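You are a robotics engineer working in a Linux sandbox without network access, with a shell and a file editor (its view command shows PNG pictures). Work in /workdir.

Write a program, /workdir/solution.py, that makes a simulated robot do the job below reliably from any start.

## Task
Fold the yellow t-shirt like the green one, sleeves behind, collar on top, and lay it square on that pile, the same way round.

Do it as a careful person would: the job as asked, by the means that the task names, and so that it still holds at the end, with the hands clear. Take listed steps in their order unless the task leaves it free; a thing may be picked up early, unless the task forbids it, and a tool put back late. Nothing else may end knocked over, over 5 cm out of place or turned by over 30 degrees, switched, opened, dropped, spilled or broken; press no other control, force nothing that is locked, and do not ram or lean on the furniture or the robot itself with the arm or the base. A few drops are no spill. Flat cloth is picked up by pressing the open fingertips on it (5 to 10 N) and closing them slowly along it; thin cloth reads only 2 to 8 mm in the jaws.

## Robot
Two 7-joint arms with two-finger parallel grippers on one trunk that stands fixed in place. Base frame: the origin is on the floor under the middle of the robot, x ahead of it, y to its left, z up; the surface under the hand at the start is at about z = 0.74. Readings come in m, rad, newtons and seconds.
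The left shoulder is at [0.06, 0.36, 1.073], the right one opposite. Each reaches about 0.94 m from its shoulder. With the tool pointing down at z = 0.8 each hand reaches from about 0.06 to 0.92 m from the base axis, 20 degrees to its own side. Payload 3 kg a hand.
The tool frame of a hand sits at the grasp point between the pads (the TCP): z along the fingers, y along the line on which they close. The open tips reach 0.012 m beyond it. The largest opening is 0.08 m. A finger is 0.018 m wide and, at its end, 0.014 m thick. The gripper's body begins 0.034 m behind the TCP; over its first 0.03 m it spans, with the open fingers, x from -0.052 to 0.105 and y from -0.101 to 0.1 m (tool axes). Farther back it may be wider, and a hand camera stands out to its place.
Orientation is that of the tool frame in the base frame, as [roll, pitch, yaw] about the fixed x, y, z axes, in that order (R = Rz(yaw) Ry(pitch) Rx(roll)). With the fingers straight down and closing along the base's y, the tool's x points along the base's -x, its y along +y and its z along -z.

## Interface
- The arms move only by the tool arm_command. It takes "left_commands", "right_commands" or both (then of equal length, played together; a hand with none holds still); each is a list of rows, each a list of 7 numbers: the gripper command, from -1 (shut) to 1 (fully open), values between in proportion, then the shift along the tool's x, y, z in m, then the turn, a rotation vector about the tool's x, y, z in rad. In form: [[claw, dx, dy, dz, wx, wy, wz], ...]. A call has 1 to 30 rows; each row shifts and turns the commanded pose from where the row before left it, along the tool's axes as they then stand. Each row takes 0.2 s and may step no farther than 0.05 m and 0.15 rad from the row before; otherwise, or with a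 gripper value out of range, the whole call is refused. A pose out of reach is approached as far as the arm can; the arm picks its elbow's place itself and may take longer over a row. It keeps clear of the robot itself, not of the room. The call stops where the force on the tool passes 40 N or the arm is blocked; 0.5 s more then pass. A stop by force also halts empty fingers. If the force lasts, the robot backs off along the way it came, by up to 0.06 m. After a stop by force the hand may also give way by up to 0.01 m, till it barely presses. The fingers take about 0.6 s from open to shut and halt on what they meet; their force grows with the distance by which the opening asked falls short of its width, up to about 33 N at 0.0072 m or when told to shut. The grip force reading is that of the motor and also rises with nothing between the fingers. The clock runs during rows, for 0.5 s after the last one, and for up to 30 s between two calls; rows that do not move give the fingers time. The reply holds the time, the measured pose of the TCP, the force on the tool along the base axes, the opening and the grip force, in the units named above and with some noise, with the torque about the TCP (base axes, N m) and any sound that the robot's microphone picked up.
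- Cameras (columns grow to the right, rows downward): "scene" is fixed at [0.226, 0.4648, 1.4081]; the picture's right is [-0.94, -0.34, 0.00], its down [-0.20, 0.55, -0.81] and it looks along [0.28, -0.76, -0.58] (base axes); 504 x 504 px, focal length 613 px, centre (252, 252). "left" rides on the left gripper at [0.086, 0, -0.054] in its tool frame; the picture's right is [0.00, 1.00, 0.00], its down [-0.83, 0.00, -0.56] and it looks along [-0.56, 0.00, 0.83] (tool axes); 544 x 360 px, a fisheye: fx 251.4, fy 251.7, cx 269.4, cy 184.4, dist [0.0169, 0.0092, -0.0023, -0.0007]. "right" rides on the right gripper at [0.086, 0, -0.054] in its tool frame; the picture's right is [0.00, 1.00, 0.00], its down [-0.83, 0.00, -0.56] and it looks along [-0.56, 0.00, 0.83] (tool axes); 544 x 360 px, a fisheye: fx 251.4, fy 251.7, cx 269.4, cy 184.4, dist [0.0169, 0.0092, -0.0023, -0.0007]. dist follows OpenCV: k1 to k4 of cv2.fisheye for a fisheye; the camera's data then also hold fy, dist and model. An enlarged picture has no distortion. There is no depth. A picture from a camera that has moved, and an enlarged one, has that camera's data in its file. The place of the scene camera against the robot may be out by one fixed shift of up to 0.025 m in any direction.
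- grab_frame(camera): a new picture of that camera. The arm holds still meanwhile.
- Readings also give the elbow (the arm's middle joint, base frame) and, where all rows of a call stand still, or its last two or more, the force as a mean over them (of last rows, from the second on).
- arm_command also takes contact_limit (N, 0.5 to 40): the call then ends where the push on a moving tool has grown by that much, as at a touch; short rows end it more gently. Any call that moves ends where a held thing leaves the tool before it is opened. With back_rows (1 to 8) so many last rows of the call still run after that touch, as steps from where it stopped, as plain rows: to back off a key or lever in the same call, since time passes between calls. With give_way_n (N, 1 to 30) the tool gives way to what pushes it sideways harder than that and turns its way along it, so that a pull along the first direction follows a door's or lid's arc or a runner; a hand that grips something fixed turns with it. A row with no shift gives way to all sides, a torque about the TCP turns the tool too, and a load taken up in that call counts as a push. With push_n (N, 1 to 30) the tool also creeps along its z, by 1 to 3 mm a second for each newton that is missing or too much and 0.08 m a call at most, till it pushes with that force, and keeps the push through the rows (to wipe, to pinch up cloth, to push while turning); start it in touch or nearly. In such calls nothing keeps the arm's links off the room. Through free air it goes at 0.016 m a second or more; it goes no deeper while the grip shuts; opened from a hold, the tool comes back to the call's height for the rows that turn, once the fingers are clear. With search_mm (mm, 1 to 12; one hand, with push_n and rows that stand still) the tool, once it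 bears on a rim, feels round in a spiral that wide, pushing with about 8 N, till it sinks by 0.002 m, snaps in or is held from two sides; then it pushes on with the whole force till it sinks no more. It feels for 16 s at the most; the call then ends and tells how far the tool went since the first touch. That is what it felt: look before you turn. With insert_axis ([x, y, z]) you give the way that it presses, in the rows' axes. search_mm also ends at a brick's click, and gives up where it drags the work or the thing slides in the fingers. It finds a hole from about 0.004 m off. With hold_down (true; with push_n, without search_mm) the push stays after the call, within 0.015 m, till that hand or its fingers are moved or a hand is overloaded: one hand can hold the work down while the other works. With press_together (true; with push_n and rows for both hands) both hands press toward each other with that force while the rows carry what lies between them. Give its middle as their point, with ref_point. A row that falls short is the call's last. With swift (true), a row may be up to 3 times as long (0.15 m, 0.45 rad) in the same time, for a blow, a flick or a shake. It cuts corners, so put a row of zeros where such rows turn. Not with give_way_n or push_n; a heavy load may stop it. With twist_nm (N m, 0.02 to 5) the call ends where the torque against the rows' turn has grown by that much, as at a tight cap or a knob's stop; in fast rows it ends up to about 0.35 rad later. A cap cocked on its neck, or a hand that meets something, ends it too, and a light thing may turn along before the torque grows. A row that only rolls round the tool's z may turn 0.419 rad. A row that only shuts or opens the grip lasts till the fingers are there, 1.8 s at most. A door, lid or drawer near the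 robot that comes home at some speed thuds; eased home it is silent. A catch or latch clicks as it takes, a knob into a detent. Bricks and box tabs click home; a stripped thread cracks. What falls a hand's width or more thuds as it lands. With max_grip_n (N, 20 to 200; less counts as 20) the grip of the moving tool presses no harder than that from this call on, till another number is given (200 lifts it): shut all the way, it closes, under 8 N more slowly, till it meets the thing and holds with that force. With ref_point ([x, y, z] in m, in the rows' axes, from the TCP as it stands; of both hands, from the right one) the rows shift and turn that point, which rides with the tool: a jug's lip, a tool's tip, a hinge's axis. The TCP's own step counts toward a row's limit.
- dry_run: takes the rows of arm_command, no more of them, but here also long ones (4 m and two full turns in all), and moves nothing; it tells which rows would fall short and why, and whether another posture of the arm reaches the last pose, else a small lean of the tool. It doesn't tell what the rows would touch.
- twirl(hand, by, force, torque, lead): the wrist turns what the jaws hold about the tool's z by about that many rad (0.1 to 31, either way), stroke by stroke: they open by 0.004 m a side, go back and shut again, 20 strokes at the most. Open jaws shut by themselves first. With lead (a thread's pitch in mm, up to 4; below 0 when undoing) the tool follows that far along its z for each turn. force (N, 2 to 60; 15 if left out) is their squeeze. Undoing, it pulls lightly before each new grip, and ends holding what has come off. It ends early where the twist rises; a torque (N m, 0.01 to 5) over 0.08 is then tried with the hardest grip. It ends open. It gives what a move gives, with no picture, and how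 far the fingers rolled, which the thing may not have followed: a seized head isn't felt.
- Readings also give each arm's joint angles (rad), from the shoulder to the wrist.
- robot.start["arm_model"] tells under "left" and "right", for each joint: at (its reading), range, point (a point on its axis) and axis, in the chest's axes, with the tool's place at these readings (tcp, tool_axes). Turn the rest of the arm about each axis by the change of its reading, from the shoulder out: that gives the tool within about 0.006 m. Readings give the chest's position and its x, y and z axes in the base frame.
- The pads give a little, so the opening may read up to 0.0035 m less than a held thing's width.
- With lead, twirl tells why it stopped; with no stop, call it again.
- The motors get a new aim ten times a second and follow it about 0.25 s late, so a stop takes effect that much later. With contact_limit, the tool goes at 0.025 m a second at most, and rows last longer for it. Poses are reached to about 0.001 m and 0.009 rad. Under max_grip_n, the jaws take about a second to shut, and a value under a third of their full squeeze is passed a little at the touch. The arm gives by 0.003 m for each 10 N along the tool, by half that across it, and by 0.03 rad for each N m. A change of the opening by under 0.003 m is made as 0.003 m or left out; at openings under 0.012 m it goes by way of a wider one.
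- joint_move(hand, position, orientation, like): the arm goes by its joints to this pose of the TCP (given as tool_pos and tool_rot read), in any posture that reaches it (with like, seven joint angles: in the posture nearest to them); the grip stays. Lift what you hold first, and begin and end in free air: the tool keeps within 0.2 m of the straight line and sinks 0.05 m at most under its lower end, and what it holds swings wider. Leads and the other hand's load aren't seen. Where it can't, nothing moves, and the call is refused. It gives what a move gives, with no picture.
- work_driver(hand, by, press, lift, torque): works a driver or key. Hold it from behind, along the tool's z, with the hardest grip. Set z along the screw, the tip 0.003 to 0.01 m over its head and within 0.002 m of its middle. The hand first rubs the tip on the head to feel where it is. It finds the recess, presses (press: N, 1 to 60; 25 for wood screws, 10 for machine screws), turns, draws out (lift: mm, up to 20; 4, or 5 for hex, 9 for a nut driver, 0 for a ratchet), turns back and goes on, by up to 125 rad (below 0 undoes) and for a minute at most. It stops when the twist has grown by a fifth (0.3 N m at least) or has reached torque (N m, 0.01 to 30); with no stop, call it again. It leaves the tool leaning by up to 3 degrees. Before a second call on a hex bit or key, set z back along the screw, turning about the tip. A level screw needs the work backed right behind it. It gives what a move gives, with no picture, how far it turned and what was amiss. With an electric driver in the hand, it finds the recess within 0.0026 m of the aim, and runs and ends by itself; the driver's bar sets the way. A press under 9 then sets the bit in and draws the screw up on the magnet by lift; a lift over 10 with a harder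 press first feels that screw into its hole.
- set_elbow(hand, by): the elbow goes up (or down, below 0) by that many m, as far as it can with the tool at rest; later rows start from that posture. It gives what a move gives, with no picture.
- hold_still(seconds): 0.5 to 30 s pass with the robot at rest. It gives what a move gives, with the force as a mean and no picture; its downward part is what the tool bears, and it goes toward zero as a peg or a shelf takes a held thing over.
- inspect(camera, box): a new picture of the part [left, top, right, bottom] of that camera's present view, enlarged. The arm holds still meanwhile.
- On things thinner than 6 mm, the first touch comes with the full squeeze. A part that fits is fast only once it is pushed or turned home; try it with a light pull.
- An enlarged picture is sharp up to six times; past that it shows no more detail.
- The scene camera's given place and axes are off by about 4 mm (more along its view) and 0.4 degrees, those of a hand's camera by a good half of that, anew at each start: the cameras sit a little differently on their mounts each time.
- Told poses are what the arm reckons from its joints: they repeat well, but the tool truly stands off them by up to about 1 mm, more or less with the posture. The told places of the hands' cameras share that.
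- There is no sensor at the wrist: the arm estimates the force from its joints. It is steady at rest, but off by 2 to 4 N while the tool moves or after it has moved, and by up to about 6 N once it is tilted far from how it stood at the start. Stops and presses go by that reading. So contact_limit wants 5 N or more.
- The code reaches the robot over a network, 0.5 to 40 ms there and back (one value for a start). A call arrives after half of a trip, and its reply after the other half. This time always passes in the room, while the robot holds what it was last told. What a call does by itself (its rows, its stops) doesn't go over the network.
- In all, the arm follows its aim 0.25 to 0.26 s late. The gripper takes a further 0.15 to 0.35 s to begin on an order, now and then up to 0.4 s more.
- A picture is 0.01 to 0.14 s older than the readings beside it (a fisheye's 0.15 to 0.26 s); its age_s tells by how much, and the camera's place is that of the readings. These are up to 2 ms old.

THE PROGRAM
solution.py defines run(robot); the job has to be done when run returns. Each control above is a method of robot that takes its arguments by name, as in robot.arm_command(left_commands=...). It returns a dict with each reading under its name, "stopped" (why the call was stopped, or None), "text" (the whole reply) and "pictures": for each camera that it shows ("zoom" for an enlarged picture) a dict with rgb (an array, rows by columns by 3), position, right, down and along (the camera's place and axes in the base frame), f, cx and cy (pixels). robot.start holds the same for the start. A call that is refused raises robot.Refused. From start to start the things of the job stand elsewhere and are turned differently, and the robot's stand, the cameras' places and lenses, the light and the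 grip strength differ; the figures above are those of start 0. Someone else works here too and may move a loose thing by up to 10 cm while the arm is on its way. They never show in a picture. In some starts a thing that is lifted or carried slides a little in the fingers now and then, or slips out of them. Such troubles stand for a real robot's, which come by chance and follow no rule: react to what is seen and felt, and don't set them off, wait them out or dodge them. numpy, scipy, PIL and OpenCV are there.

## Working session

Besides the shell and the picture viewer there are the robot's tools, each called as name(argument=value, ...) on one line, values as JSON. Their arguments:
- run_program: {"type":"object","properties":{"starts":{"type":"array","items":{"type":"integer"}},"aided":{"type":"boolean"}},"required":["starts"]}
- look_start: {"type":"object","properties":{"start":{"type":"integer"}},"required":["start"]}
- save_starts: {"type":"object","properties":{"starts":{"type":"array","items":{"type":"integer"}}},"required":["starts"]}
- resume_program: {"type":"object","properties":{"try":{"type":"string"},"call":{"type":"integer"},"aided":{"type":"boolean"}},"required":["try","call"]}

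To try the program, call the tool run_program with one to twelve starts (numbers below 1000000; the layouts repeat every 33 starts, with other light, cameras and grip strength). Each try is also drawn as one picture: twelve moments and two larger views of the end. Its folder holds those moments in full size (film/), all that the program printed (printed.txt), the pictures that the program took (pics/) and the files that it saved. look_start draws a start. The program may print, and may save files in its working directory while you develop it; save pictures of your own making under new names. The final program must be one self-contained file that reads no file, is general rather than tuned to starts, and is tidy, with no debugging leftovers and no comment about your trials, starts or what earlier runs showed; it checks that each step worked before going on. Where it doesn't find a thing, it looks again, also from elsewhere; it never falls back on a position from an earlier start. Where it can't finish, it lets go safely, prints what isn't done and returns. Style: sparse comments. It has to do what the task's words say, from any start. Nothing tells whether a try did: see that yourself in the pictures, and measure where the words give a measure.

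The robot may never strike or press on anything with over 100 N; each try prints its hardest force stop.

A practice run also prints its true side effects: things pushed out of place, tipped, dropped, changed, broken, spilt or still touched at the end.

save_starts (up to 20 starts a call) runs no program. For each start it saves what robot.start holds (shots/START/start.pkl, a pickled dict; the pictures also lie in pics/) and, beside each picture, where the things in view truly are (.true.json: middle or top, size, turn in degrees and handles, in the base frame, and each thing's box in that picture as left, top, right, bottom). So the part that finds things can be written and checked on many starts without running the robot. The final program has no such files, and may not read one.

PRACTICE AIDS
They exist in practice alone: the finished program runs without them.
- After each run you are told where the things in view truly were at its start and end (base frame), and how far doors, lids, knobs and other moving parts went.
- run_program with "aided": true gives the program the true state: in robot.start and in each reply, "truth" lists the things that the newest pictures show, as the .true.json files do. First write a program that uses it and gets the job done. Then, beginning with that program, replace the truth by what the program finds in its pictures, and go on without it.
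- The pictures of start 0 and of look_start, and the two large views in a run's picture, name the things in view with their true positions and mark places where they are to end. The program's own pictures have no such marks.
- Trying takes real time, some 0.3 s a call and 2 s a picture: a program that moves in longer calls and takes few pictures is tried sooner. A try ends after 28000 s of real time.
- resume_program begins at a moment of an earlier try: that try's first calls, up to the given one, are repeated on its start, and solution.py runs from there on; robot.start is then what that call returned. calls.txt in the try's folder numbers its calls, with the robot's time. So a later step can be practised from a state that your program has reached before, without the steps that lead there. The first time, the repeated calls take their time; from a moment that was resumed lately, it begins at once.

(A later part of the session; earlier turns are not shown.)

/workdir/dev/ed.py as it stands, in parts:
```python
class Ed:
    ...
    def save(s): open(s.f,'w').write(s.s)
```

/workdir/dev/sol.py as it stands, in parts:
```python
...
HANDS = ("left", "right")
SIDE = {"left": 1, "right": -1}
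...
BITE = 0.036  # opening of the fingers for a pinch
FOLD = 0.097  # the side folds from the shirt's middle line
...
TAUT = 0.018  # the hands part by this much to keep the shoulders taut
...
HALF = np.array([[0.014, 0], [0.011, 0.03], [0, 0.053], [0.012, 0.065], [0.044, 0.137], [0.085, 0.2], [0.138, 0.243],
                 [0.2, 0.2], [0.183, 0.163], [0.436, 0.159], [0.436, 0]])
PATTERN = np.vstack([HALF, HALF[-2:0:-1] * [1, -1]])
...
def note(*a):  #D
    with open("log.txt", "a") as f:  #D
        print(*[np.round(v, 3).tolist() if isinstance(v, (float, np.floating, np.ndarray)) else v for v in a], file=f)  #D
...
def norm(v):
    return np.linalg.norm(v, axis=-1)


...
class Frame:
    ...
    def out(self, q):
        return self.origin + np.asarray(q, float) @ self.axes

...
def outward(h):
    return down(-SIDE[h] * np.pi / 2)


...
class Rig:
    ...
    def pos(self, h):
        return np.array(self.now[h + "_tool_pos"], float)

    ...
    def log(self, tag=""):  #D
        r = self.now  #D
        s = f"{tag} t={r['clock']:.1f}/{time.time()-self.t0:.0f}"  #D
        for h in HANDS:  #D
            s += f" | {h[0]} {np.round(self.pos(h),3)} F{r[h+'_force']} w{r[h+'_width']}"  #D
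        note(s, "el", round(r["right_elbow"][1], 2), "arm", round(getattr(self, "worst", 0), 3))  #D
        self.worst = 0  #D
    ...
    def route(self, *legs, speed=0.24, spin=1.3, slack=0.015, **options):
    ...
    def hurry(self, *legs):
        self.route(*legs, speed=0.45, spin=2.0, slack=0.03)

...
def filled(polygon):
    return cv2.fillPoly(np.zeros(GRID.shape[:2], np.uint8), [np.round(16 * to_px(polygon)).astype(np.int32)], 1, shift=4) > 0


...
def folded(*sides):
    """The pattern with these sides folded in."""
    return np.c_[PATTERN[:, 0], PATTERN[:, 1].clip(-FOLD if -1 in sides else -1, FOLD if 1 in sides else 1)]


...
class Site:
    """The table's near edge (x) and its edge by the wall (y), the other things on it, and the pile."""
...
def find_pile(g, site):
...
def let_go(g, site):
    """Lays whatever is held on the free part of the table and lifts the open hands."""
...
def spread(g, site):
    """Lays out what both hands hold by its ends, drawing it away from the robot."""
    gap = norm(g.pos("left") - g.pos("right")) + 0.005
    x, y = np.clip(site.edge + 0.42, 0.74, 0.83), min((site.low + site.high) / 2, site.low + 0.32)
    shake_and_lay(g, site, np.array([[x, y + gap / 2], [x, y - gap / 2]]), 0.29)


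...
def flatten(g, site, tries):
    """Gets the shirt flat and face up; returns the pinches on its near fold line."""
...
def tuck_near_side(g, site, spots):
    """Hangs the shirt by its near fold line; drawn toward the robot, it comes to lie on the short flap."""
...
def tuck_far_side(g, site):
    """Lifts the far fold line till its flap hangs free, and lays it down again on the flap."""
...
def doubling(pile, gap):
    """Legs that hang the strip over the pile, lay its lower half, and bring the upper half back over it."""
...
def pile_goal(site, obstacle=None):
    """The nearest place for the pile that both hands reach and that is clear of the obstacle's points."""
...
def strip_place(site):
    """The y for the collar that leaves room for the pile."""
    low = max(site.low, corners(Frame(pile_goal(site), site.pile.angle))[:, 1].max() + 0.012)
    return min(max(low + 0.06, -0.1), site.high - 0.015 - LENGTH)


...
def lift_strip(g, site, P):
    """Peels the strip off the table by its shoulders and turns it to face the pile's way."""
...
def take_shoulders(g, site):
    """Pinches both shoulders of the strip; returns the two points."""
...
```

```bash
cd /workdir && cat > dev/p4.py <<'EOF'
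from dev.ed import Ed
e=Ed()
e.rep('''    cost = 2 * (0.15 - across[..., 1] / norm(across)).clip(0)
''','''    cost = 2 * (0.15 - across[..., 1] / norm(across)).clip(0) + (0.36 - P[..., 0].min(-1)).clip(0)
''')
e.save()
EOF
python3 -m dev.p4; cat > dev/rigid2.py <<'EOF'


def run(robot):
    global TABLE, view, neckline, plan_lay, check_hold, pinch, PILE_TOP
    g = Rig(robot)
    site = Site(g)
    find_pile(g, site)
    st = {}
    TABLE, PILE_TOP = 0.82, 0.862
    check_hold = lambda *a: None
    def view(g, site, tag=""):
        x, y = site.shirt
        y = np.clip(y, site.wall + 0.38, 0.25)
        g.hurry({h: ([np.clip(x, 0.48, 0.62), y + SIDE[h] * 0.17, 1.17], outward(h), 1.0) for h in HANDS})
        return filled(st["F"].out(st["pat"])), []
    def neckline(pics, F, z=0):
        return 0.0 if st["front"] and not st.get("turned") else None
    real_plan = plan_lay
    def plan_lay(g, site, grips, free, then):
        P, length, angle, held = r = real_plan(g, site, grips, free, then)
        st["F"] = Frame(P[0] - held[0] @ Frame([0, 0], angle).axes, angle)
        st["front"] = True if free == 0 else st["front"] == (held[0, 1] * grips[0][0, 1] > 0)
        st["turned"] = free != 0
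        st["pat"] = np.c_[PATTERN[:, 0].clip(0.055), PATTERN[:, 1]] if free else PATTERN
        return r
    def pinch(g, spots, width=BITE, top=0):
        top = TABLE + 0.002
        g.hurry({h: ([*p, top + 0.12], R, -0.1) for h, (p, R) in spots.items()})
        g.route({h: ([*p, top + 0.014],) for h, (p, R) in spots.items()}, slack=0.03)
        g.log("  pinch")
        return True
    x, y = np.clip(site.edge + 0.42, 0.74, 0.83), min((site.low + site.high) / 2, site.low + 0.32)
    for k, front in ((1, True), (-1, False)):
        try:
            site.shirt = np.array([0.5, 0.1])
            g.hurry({h: ([0.5, y + SIDE[h] * 0.23, 0.9], outward(h), 1.0) for h in HANDS})
            spread(g, site)
            F = Frame([0, 0], k * 0.72)
            pat = np.vstack([HALF[:10], HALF[6:0:-1] * [1, -1]]) * [1, k]
            F = Frame(np.array([x, y]) - F.out(np.array([[0.436, 0.159 * k], [0.138, -0.243 * k]])).mean(0), F.angle)
            st.update(F=F, pat=pat, front=front, turned=False)
            spots = flatten(g, site, range(5))
            tuck_near_side(g, site, spots)
            st.update(F=Frame([max(0.44, site.edge + 0.03) + FOLD, strip_place(site)], np.pi / 2), pat=folded(1))
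            tuck_far_side(g, site)
            st.update(pat=folded(1, -1))
            if front:
                continue
            P = take_shoulders(g, site)
            real, site.pile = site.pile, Frame(pile_goal(site), site.pile.angle)
            lift_strip(g, site, P)
            TABLE, PILE_TOP = 0.74, 0.782
            hang, lower, upper = doubling(site.pile, norm(P[0] - P[1]) + TAUT)
            g.route(*hang, *lower, *upper[:-1], speed=0.2, slack=0.03)
            g.log("legs")
            g.hurry({"left": (g.pos("left") + [0, 0.2, 0.2],), "right": (g.pos("right") + [0, 0.04, 0.15],)})
        except Trouble as e:
            note("TROUBLE", e)
            let_go(g, site)
    g.log("end")
EOF
cat dev/sol.py dev/rigid2.py > solution.py && python3 dev/fake.py 2 023 2>&1 | tail -90
```

```text
 hold (0, 0.07) [[0.057, 0.135], [0.056, -0.135]]
 swing [-0.0, -0.94, 0.157, 2.635, 0.128, 1.442, -0.423]
 pinch t=44.0/2 | l [0.713 0.263 0.836] w0.036000000000000004 | r [ 0.33 -0.3 1.15] w0.08 el -0.35 arm -0.466
length 0.205
 swing [-0.0, -0.94, 0.157, 2.635, 0.128, 1.442, -0.423]
 pinch t=57.9/2 | l [0.43 0.12 0.836] w0.036000000000000004 | r [ 0.33 -0.3 1.15] w0.08 el -0.35 arm -0.466
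length 0.39
 swing [-0.0, -0.94, 0.157, 2.635, 0.128, 1.442, -0.423]
 pinch t=71.8/2 | l [ 0.378 -0.057 0.836] w0.036000000000000004 | r [ 0.33 -0.3 1.15] w0.08 el -0.35 arm -0.466
length 0.372
 pinch t=81.6/2 | l [0.48 0.304 0.789] w0.036000000000000004 | r [ 0.418 -0.048 0.836] w0.036000000000000004 el -0.28 arm -0.466
 hung t=85.1/2 | l [0.47 0.213 1.2 ] w0.036000000000000004 | r [ 0.47 -0.153 1.2 ] w0.036000000000000004 el -0.35 arm -0.466
 laid t=88.6/2 | l [0.73 0.213 0.842] w0.036000000000000004 | r [ 0.73 -0.153 0.842] w0.036000000000000004 el -0.29 arm -0.411
fit top 0.868 [0.496, -0.128] 41.262 hem 0.363 4.535 off [-0.167, -0.069] area 0.11 bare/stray 309.04 0.0 front True
 hold (0, 0.07) [[0.057, 0.135], [0.056, -0.135]]
 swing [-0.0, -0.94, 0.157, 2.635, 0.128, 1.442, -0.423]
 pinch t=96.2/3 | l [ 0.545 -0.154 0.836] w0.036000000000000004 | r [ 0.33 -0.3 1.15] w0.08 el -0.35 arm -0.466
length 0.416
 swing [-0.0, -0.94, 0.157, 2.635, 0.128, 1.442, -0.423]
 pinch t=109.9/3 | l [ 0.415 -0.092 0.836] w0.036000000000000004 | r [ 0.33 -0.3 1.15] w0.08 el -0.35 arm -0.466
length 0.548
 pinch t=119.7/3 | l [0.48 0.304 0.789] w0.036000000000000004 | r [ 0.733 -0.166 0.836] w0.036000000000000004 el -0.3 arm -0.466
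 hung t=123.6/3 | l [0.47 0.3 1.2 ] w0.036000000000000004 | r [ 0.47 -0.24 1.2 ] w0.036000000000000004 el -0.36 arm -0.475
 laid t=127.1/3 | l [0.73 0.3 0.842] w0.036000000000000004 | r [ 0.73 -0.24 0.842] w0.036000000000000004 el -0.33 arm -0.445
fit top 0.868 [0.496, -0.128] 41.262 hem 0.363 4.535 off [-0.167, -0.069] area 0.11 bare/stray 309.04 0.0 front True
 hold (0, 0.07) [[0.057, 0.135], [0.056, -0.135]]
 swing [-0.0, -0.94, 0.157, 2.635, 0.128, 1.442, -0.423]
 pinch t=134.9/4 | l [ 0.741 -0.191 0.836] w0.036000000000000004 | r [ 0.33 -0.3 1.15] w0.08 el -0.35 arm -0.466
length 0.402
 swing [-0.0, -0.94, 0.157, 2.635, 0.128, 1.442, -0.423]
 pinch t=148.8/4 | l [0.791 0.071 0.836] w0.036000000000000004 | r [ 0.33 -0.3 1.15] w0.08 el -0.35 arm -0.466
length 0.394
 pinch t=158.8/4 | l [0.48 0.304 0.789] w0.036000000000000004 | r [ 0.521 -0.074 0.836] w0.036000000000000004 el -0.28 arm -0.466
 hung t=162.3/4 | l [0.47 0.224 1.2 ] w0.036000000000000004 | r [ 0.47 -0.164 1.2 ] w0.036000000000000004 el -0.35 arm -0.464
 laid t=165.8/4 | l [0.73 0.224 0.842] w0.036000000000000004 | r [ 0.73 -0.164 0.842] w0.036000000000000004 el -0.3 arm -0.419
fit top 0.868 [0.496, -0.128] 41.262 hem 0.363 4.535 off [-0.167, -0.069] area 0.11 bare/stray 309.04 0.0 front True
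 hold (0, 0.07) [[0.057, 0.135], [0.056, -0.135]]
 swing [-0.0, -0.94, 0.157, 2.635, 0.128, 1.442, -0.423]
 pinch t=173.0/5 | l [0.713 0.263 0.836] w0.036000000000000004 | r [ 0.33 -0.3 1.15] w0.08 el -0.35 arm -0.466
length 0.438
 pinch t=183.2/5 | l [0.48 0.304 0.789] w0.036000000000000004 | r [ 0.437 -0.118 0.836] w0.036000000000000004 el -0.3 arm -0.466
 hung t=186.7/5 | l [0.47 0.246 1.2 ] w0.036000000000000004 | r [ 0.47 -0.186 1.2 ] w0.036000000000000004 el -0.35 arm -0.469
 laid t=190.2/5 | l [0.73 0.246 0.842] w0.036000000000000004 | r [ 0.73 -0.186 0.842] w0.036000000000000004 el -0.31 arm -0.425
TROUBLE the shirt would not lie flat
 swing [-0.0, -0.94, 0.157, 2.635, 0.128, 1.442, -0.423]
 hung t=207.0/6 | l [0.47 0.262 1.2 ] w0.08 | r [ 0.47 -0.203 1.2 ] w0.08 el -0.36 arm -0.472
 laid t=210.5/6 | l [0.73 0.262 0.842] w0.08 | r [ 0.73 -0.203 0.842] w0.08 el -0.31 arm -0.431
fit top 0.874 [0.496, 0.188] -41.156 hem 0.364 -4.589 off [-0.168, 0.071] area 0.11 bare/stray 307.8 0.0 front False
 hold (0, 0.07) [[0.056, 0.135], [0.056, -0.135]]
 swing [-0.0, -0.94, 0.157, 2.635, 0.128, 1.442, -0.423]
 pinch t=218.5/6 | l [ 0.711 -0.192 0.836] w0.036000000000000004 | r [ 0.33 -0.3 1.15] w0.08 el -0.35 arm -0.466
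length 0.558
 pinch t=228.5/6 | l [0.48 0.304 0.789] w0.036000000000000004 | r [ 0.723 -0.183 0.836] w0.036000000000000004 el -0.31 arm -0.466
 hung t=232.4/6 | l [0.47 0.305 1.2 ] w0.036000000000000004 | r [ 0.47 -0.246 1.2 ] w0.036000000000000004 el -0.36 arm -0.474
 laid t=235.9/6 | l [0.73 0.305 0.842] w0.036000000000000004 | r [ 0.73 -0.246 0.842] w0.036000000000000004 el -0.33 arm -0.448
fit top 0.874 [0.496, 0.188] -41.156 hem 0.364 -4.589 off [-0.168, 0.071] area 0.11 bare/stray 307.8 0.0 front False
 hold (0, 0.07) [[0.056, 0.135], [0.056, -0.135]]
 swing [-0.0, -0.94, 0.157, 2.635, 0.128, 1.442, -0.423]
 pinch t=243.1/7 | l [0.544 0.214 0.836] w0.036000000000000004 | r [ 0.33 -0.3 1.15] w0.08 el -0.35 arm -0.466
length 0.514
 pinch t=253.3/7 | l [0.48 0.304 0.789] w0.036000000000000004 | r [ 0.652 -0.165 0.836] w0.036000000000000004 el -0.3 arm -0.466
 hung t=257.2/7 | l [0.47 0.283 1.2 ] w0.036000000000000004 | r [ 0.47 -0.224 1.2 ] w0.036000000000000004 el -0.36 arm -0.477
 laid t=260.7/7 | l [0.73 0.283 0.842] w0.036000000000000004 | r [ 0.73 -0.224 0.842] w0.036000000000000004 el -0.32 arm -0.436
fit top 0.874 [0.496, 0.188] -41.156 hem 0.364 -4.589 off [-0.168, 0.071] area 0.11 bare/stray 307.8 0.0 front False
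 hold (0, 0.07) [[0.056, 0.135], [0.056, -0.135]]
 swing [-0.0, -0.94, 0.157, 2.635, 0.128, 1.442, -0.423]
 pinch t=268.3/7 | l [ 0.454 -0.072 0.836] w0.036000000000000004 | r [ 0.33 -0.3 1.15] w0.08 el -0.35 arm -0.466
length 0.519
 pinch t=278.1/8 | l [0.48 0.304 0.789] w0.036000000000000004 | r [ 0.663 -0.166 0.836] w0.036000000000000004 el -0.3 arm -0.466
 hung t=282.0/8 | l [0.47 0.286 1.2 ] w0.036000000000000004 | r [ 0.47 -0.226 1.2 ] w0.036000000000000004 el -0.36 arm -0.479
 laid t=285.5/8 | l [0.73 0.286 0.842] w0.036000000000000004 | r [ 0.73 -0.226 0.842] w0.036000000000000004 el -0.32 arm -0.435
fit top 0.874 [0.496, 0.188] -41.156 hem 0.364 -4.589 off [-0.168, 0.071] area 0.11 bare/stray 307.8 0.0 front False
 hold (0, 0.07) [[0.056, 0.135], [0.056, -0.135]]
 swing [-0.0, -0.94, 0.157, 2.635, 0.128, 1.442, -0.423]
 pinch t=293.5/8 | l [ 0.711 -0.192 0.836] w0.036000000000000004 | r [ 0.33 -0.3 1.15] w0.08 el -0.35 arm -0.466
length 0.519
 pinch t=303.5/8 | l [0.48 0.304 0.789] w0.036000000000000004 | r [ 0.724 -0.139 0.836] w0.036000000000000004 el -0.29 arm -0.466
 hung t=307.4/8 | l [0.47 0.286 1.2 ] w0.036000000000000004 | r [ 0.47 -0.226 1.2 ] w0.036000000000000004 el -0.36 arm -0.481
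 laid t=310.9/9 | l [0.73 0.286 0.842] w0.036000000000000004 | r [ 0.73 -0.226 0.842] w0.036000000000000004 el -0.31 arm -0.433
fit top 0.874 [0.496, 0.188] -41.156 hem 0.364 -4.589 off [-0.168, 0.071] area 0.11 bare/stray 307.8 0.0 front False
 hold (0, 0.07) [[0.056, 0.135], [0.056, -0.135]]
 swing [-0.0, -0.94, 0.157, 2.635, 0.128, 1.442, -0.423]
 pinch t=318.1/9 | l [0.544 0.214 0.836] w0.036000000000000004 | r [ 0.33 -0.3 1.15] w0.08 el -0.35 arm -0.466
length 0.541
 pinch t=328.3/9 | l [0.48 0.304 0.789] w0.036000000000000004 | r [ 0.7 -0.174 0.836] w0.036000000000000004 el -0.31 arm -0.466
 hung t=332.2/9 | l [0.47 0.297 1.2 ] w0.036000000000000004 | r [ 0.47 -0.237 1.2 ] w0.036000000000000004 el -0.36 arm -0.48
 laid t=335.7/9 | l [0.73 0.297 0.842] w0.036000000000000004 | r [ 0.73 -0.237 0.842] w0.036000000000000004 el -0.32 arm -0.439
TROUBLE the shirt would not lie flat
 swing [-0.0, -0.94, 0.157, 2.635, 0.128, 1.442, -0.423]
end t=347.9/9 | l [0.5 0.22 1.12] w0.04 | r [ 0.33 -0.3 1.15] w0.04 el -0.35 arm -0.466
```

```bash
cd /workdir && sed -i 's/^    check_hold = lambda \*a: None/    check_hold = lambda *a: None\n    pinch_pose.__defaults__ = (BITE, TABLE)/' dev/rigid2.py && cat dev/sol.py dev/rigid2.py > solution.py && python3 dev/fake.py 2 023 2>&1 | tail -70
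```

```text
site 0.286 -0.63 0.364 [0.496, -0.427] [0.51, -0.221]
 swing [-0.0, -0.372, -0.036, 2.334, -0.014, 1.179, 1.472]
pile [0.496, -0.422] -14.577 wall -0.636 0.0860000029206276 []
 hung t=8.5/0 | l [0.47 0.262 1.2 ] w0.08 | r [ 0.47 -0.203 1.2 ] w0.08 el -0.39 arm -0.507
 laid t=12.0/0 | l [0.73 0.262 0.842] w0.08 | r [ 0.73 -0.203 0.842] w0.08 el -0.28 arm -0.403
fit top 0.868 [0.496, -0.128] 41.262 hem 0.363 4.535 off [-0.167, -0.069] area 0.11 bare/stray 309.04 0.0 front True
 hold (0, 0.07) [[0.057, 0.135], [0.056, -0.135]]
 plan 0.02 [[0.78, 0.137], [0.78, -0.137]] 0.376 180.0
 pinch t=17.4/1 | l [0.45 0.011 0.836] w0.036000000000000004 | r [ 0.627 -0.193 0.836] w0.036000000000000004 el -0.29 arm -0.438
 hung t=21.3/1 | l [0.47 0.137 1.286] w0.036000000000000004 | r [ 0.47 -0.137 1.286] w0.036000000000000004 el -0.36 arm -0.475
 laid t=25.4/1 | l [0.77 0.137 0.842] w0.036000000000000004 | r [ 0.77 -0.137 0.842] w0.036000000000000004 el -0.27 arm -0.387
fit top 0.326 [0.8, -0.091] 170.061 hem 0.924 -180.0 off [-0.03, -0.02] area 0.137 bare/stray 200.4 134.76 front False
 hold (0.3, 1) [[0.422, 0.141], [0.422, -0.141]]
 plan 0.123 [[0.652, 0.221], [0.836, 0.002]] 0.423 40.0
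 pinch t=30.8/2 | l [0.417 0.14 0.836] w0.036000000000000004 | r [ 0.417 -0.142 0.836] w0.036000000000000004 el -0.3 arm -0.455
 hung t=34.9/2 | l [ 0.385 -0.03 1.333] w0.036000000000000004 | r [ 0.569 -0.249 1.333] w0.036000000000000004 el -0.35 arm -0.465
 laid t=39.4/2 | l [0.644 0.215 0.842] w0.036000000000000004 | r [ 0.828 -0.004 0.842] w0.036000000000000004 el -0.21 arm -0.327
fit top 0.874 [0.42, -0.161] 40.086 hem 0.863 39.901 off [0.001, -0.001] area 0.148 bare/stray 0.0 0.0 front True
 pinch t=45.0/2 | l [0.675 0.171 0.836] w0.036000000000000004 | r [ 0.393 -0.056 0.836] w0.036000000000000004 el -0.27 arm -0.46
 hung t=47.5/2 | l [0.604 0.311 1.21 ] w0.036000000000000004 | r [ 0.596 -0.06 1.21 ] w0.036000000000000004 el -0.29 arm -0.405
 laid t=51.8/3 | l [0.457 0.318 0.842] w0.036000000000000004 | r [ 0.45 -0.053 0.842] w0.036000000000000004 el -0.25 arm -0.354
one 0.838 [0.536, -0.1] 89.979 sides [0.098, 0.098, 0.098, 0.098, 0.098] bare/stray cm2 0.0 0.0
 pinch t=57.0/3 | l [0.615 0.309 0.836] w0.036000000000000004 | r [ 0.629 -0.053 0.836] w0.036000000000000004 el -0.2 arm -0.413
 up t=59.7/3 | l [0.476 0.308 0.965] w0.036000000000000004 | r [ 0.467 -0.063 0.987] w0.036000000000000004 el -0.32 arm -0.425
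 tucked t=62.0/3 | l [0.603 0.313 0.842] w0.036000000000000004 | r [ 0.617 -0.057 0.842] w0.036000000000000004 el -0.2 arm -0.316
 hung t=68.1/3 | l [0.47 0.262 1.2 ] w0.08 | r [ 0.47 -0.203 1.2 ] w0.08 el -0.42 arm -0.537
 laid t=71.6/3 | l [0.73 0.262 0.842] w0.08 | r [ 0.73 -0.203 0.842] w0.08 el -0.25 arm -0.367
fit top 0.874 [0.496, 0.188] -41.156 hem 0.364 -4.589 off [-0.168, 0.071] area 0.11 bare/stray 307.8 0.0 front False
 hold (0, 0.07) [[0.056, 0.135], [0.056, -0.135]]
 plan 0.02 [[0.78, 0.137], [0.78, -0.137]] 0.376 180.0
 pinch t=77.0/4 | l [0.627 0.253 0.836] w0.036000000000000004 | r [0.449 0.05 0.836] w0.036000000000000004 el -0.19 arm -0.433
 hung t=80.9/4 | l [0.47 0.137 1.286] w0.036000000000000004 | r [ 0.47 -0.137 1.286] w0.036000000000000004 el -0.39 arm -0.502
 laid t=85.0/4 | l [0.77 0.137 0.842] w0.036000000000000004 | r [ 0.77 -0.137 0.842] w0.036000000000000004 el -0.24 arm -0.357
fit top 0.326 [0.8, -0.091] 170.061 hem 0.924 -180.0 off [-0.03, -0.02] area 0.137 bare/stray 200.4 134.76 front True
 hold (0.3, 1) [[0.422, 0.141], [0.422, -0.141]]
 plan 0.093 [[0.465, 0.295], [0.322, 0.048]] -0.423 150.0
 pinch t=90.4/4 | l [0.417 0.14 0.836] w0.036000000000000004 | r [ 0.417 -0.142 0.836] w0.036000000000000004 el -0.28 arm -0.477
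 hung t=94.5/5 | l [0.646 0.076 1.333] w0.036000000000000004 | r [ 0.503 -0.171 1.333] w0.036000000000000004 el -0.37 arm -0.483
 laid t=99.4/5 | l [0.474 0.29 0.842] w0.036000000000000004 | r [0.331 0.043 0.842] w0.036000000000000004 el -0.21 arm -0.298
fit top 0.878 [0.761, -0.04] 149.979 hem 0.834 149.846 off [0.002, 0.0] area 0.149 bare/stray 0.0 0.0 front True
 pinch t=105.0/5 | l [0.36 0.087 0.836] w0.036000000000000004 | r [ 0.672 -0.101 0.836] w0.036000000000000004 el -0.19 arm -0.423
 hung t=107.5/5 | l [0.604 0.311 1.21 ] w0.036000000000000004 | r [ 0.596 -0.06 1.21 ] w0.036000000000000004 el -0.26 arm -0.373
 laid t=111.8/5 | l [0.457 0.318 0.842] w0.036000000000000004 | r [ 0.45 -0.053 0.842] w0.036000000000000004 el -0.18 arm -0.279
one 0.838 [0.536, -0.1] 89.979 sides [0.098, 0.098, 0.098, 0.098, 0.098] bare/stray cm2 0.0 0.0
 pinch t=117.0/6 | l [0.615 0.309 0.836] w0.036000000000000004 | r [ 0.629 -0.053 0.836] w0.036000000000000004 el -0.13 arm -0.338
 up t=119.7/6 | l [0.476 0.308 0.965] w0.036000000000000004 | r [ 0.467 -0.063 0.987] w0.036000000000000004 el -0.27 arm -0.379
 tucked t=122.0/6 | l [0.603 0.313 0.842] w0.036000000000000004 | r [ 0.617 -0.057 0.842] w0.036000000000000004 el -0.14 arm -0.248
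strip 0.843 [0.537, -0.099] 90.008 widths [0.197, 0.197, 0.197, 0.197, 0.197] bare/stray cm2 0.0 0.0
 spots [[0.04, -0.086], [0.04, 0.085]]
 pinch t=128.3/6 | l [ 0.623 -0.059 0.836] w0.036000000000000004 | r [ 0.452 -0.059 0.836] w0.036000000000000004 el -0.2 arm -0.424
 hung t=132.2/6 | l [0.597 0.263 1.2 ] w0.036000000000000004 | r [0.503 0.099 1.2 ] w0.036000000000000004 el -0.26 arm -0.363
 turned t=134.7/6 | l [ 0.574 -0.041 1.22 ] w0.036000000000000004 | r [ 0.526 -0.224 1.22 ] w0.036000000000000004 el -0.47 arm -0.577
 swivel -0.015 2 0.056 [0.608, -0.32, -0.333, 2.043, 0.07, 1.299, -1.047]
legs t=141.8/7 | l [ 0.598 -0.261 0.838] w0.036000000000000004 | r [ 0.55 -0.444 0.838] w0.036000000000000004 el -0.34 arm -0.514
end t=143.1/7 | l [ 0.598 -0.061 1.038] w0.036000000000000004 | r [ 0.55 -0.404 0.988] w0.036000000000000004 el -0.42 arm -0.549
```

```bash
cd /workdir; ls; ls dev; wc -l dev/sol.py solution.py; ls tries 2>/dev/null | tail -5
```

```text
dev
pics
runs
shots
solution.py
start0
base.py
data.py
e1.py
e10.py
e11.py
e12.py
e2.py
e3.py
e4.py
e5.py
e6.py
e7.py
e8.py
e9.py
ed.py
fake.py
flat023.pkl
ikt.py
kin.py
lay.py
lg.sh
m1.png
m2.png
mont.py
p1.py
p2.py
p3.py
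p4.py
pk.py
pv.py
rigid.py
rigid2.py
sol.py
sol_v1.py
sol_v2.py
sv.py
t1.py
t2.py
t3.py
t4.py
t5.py
t6.py
t7.py
t8.py
tools.py
vis.py
zv.py
  1270 dev/sol.py
  1331 solution.py
  2601 total
```

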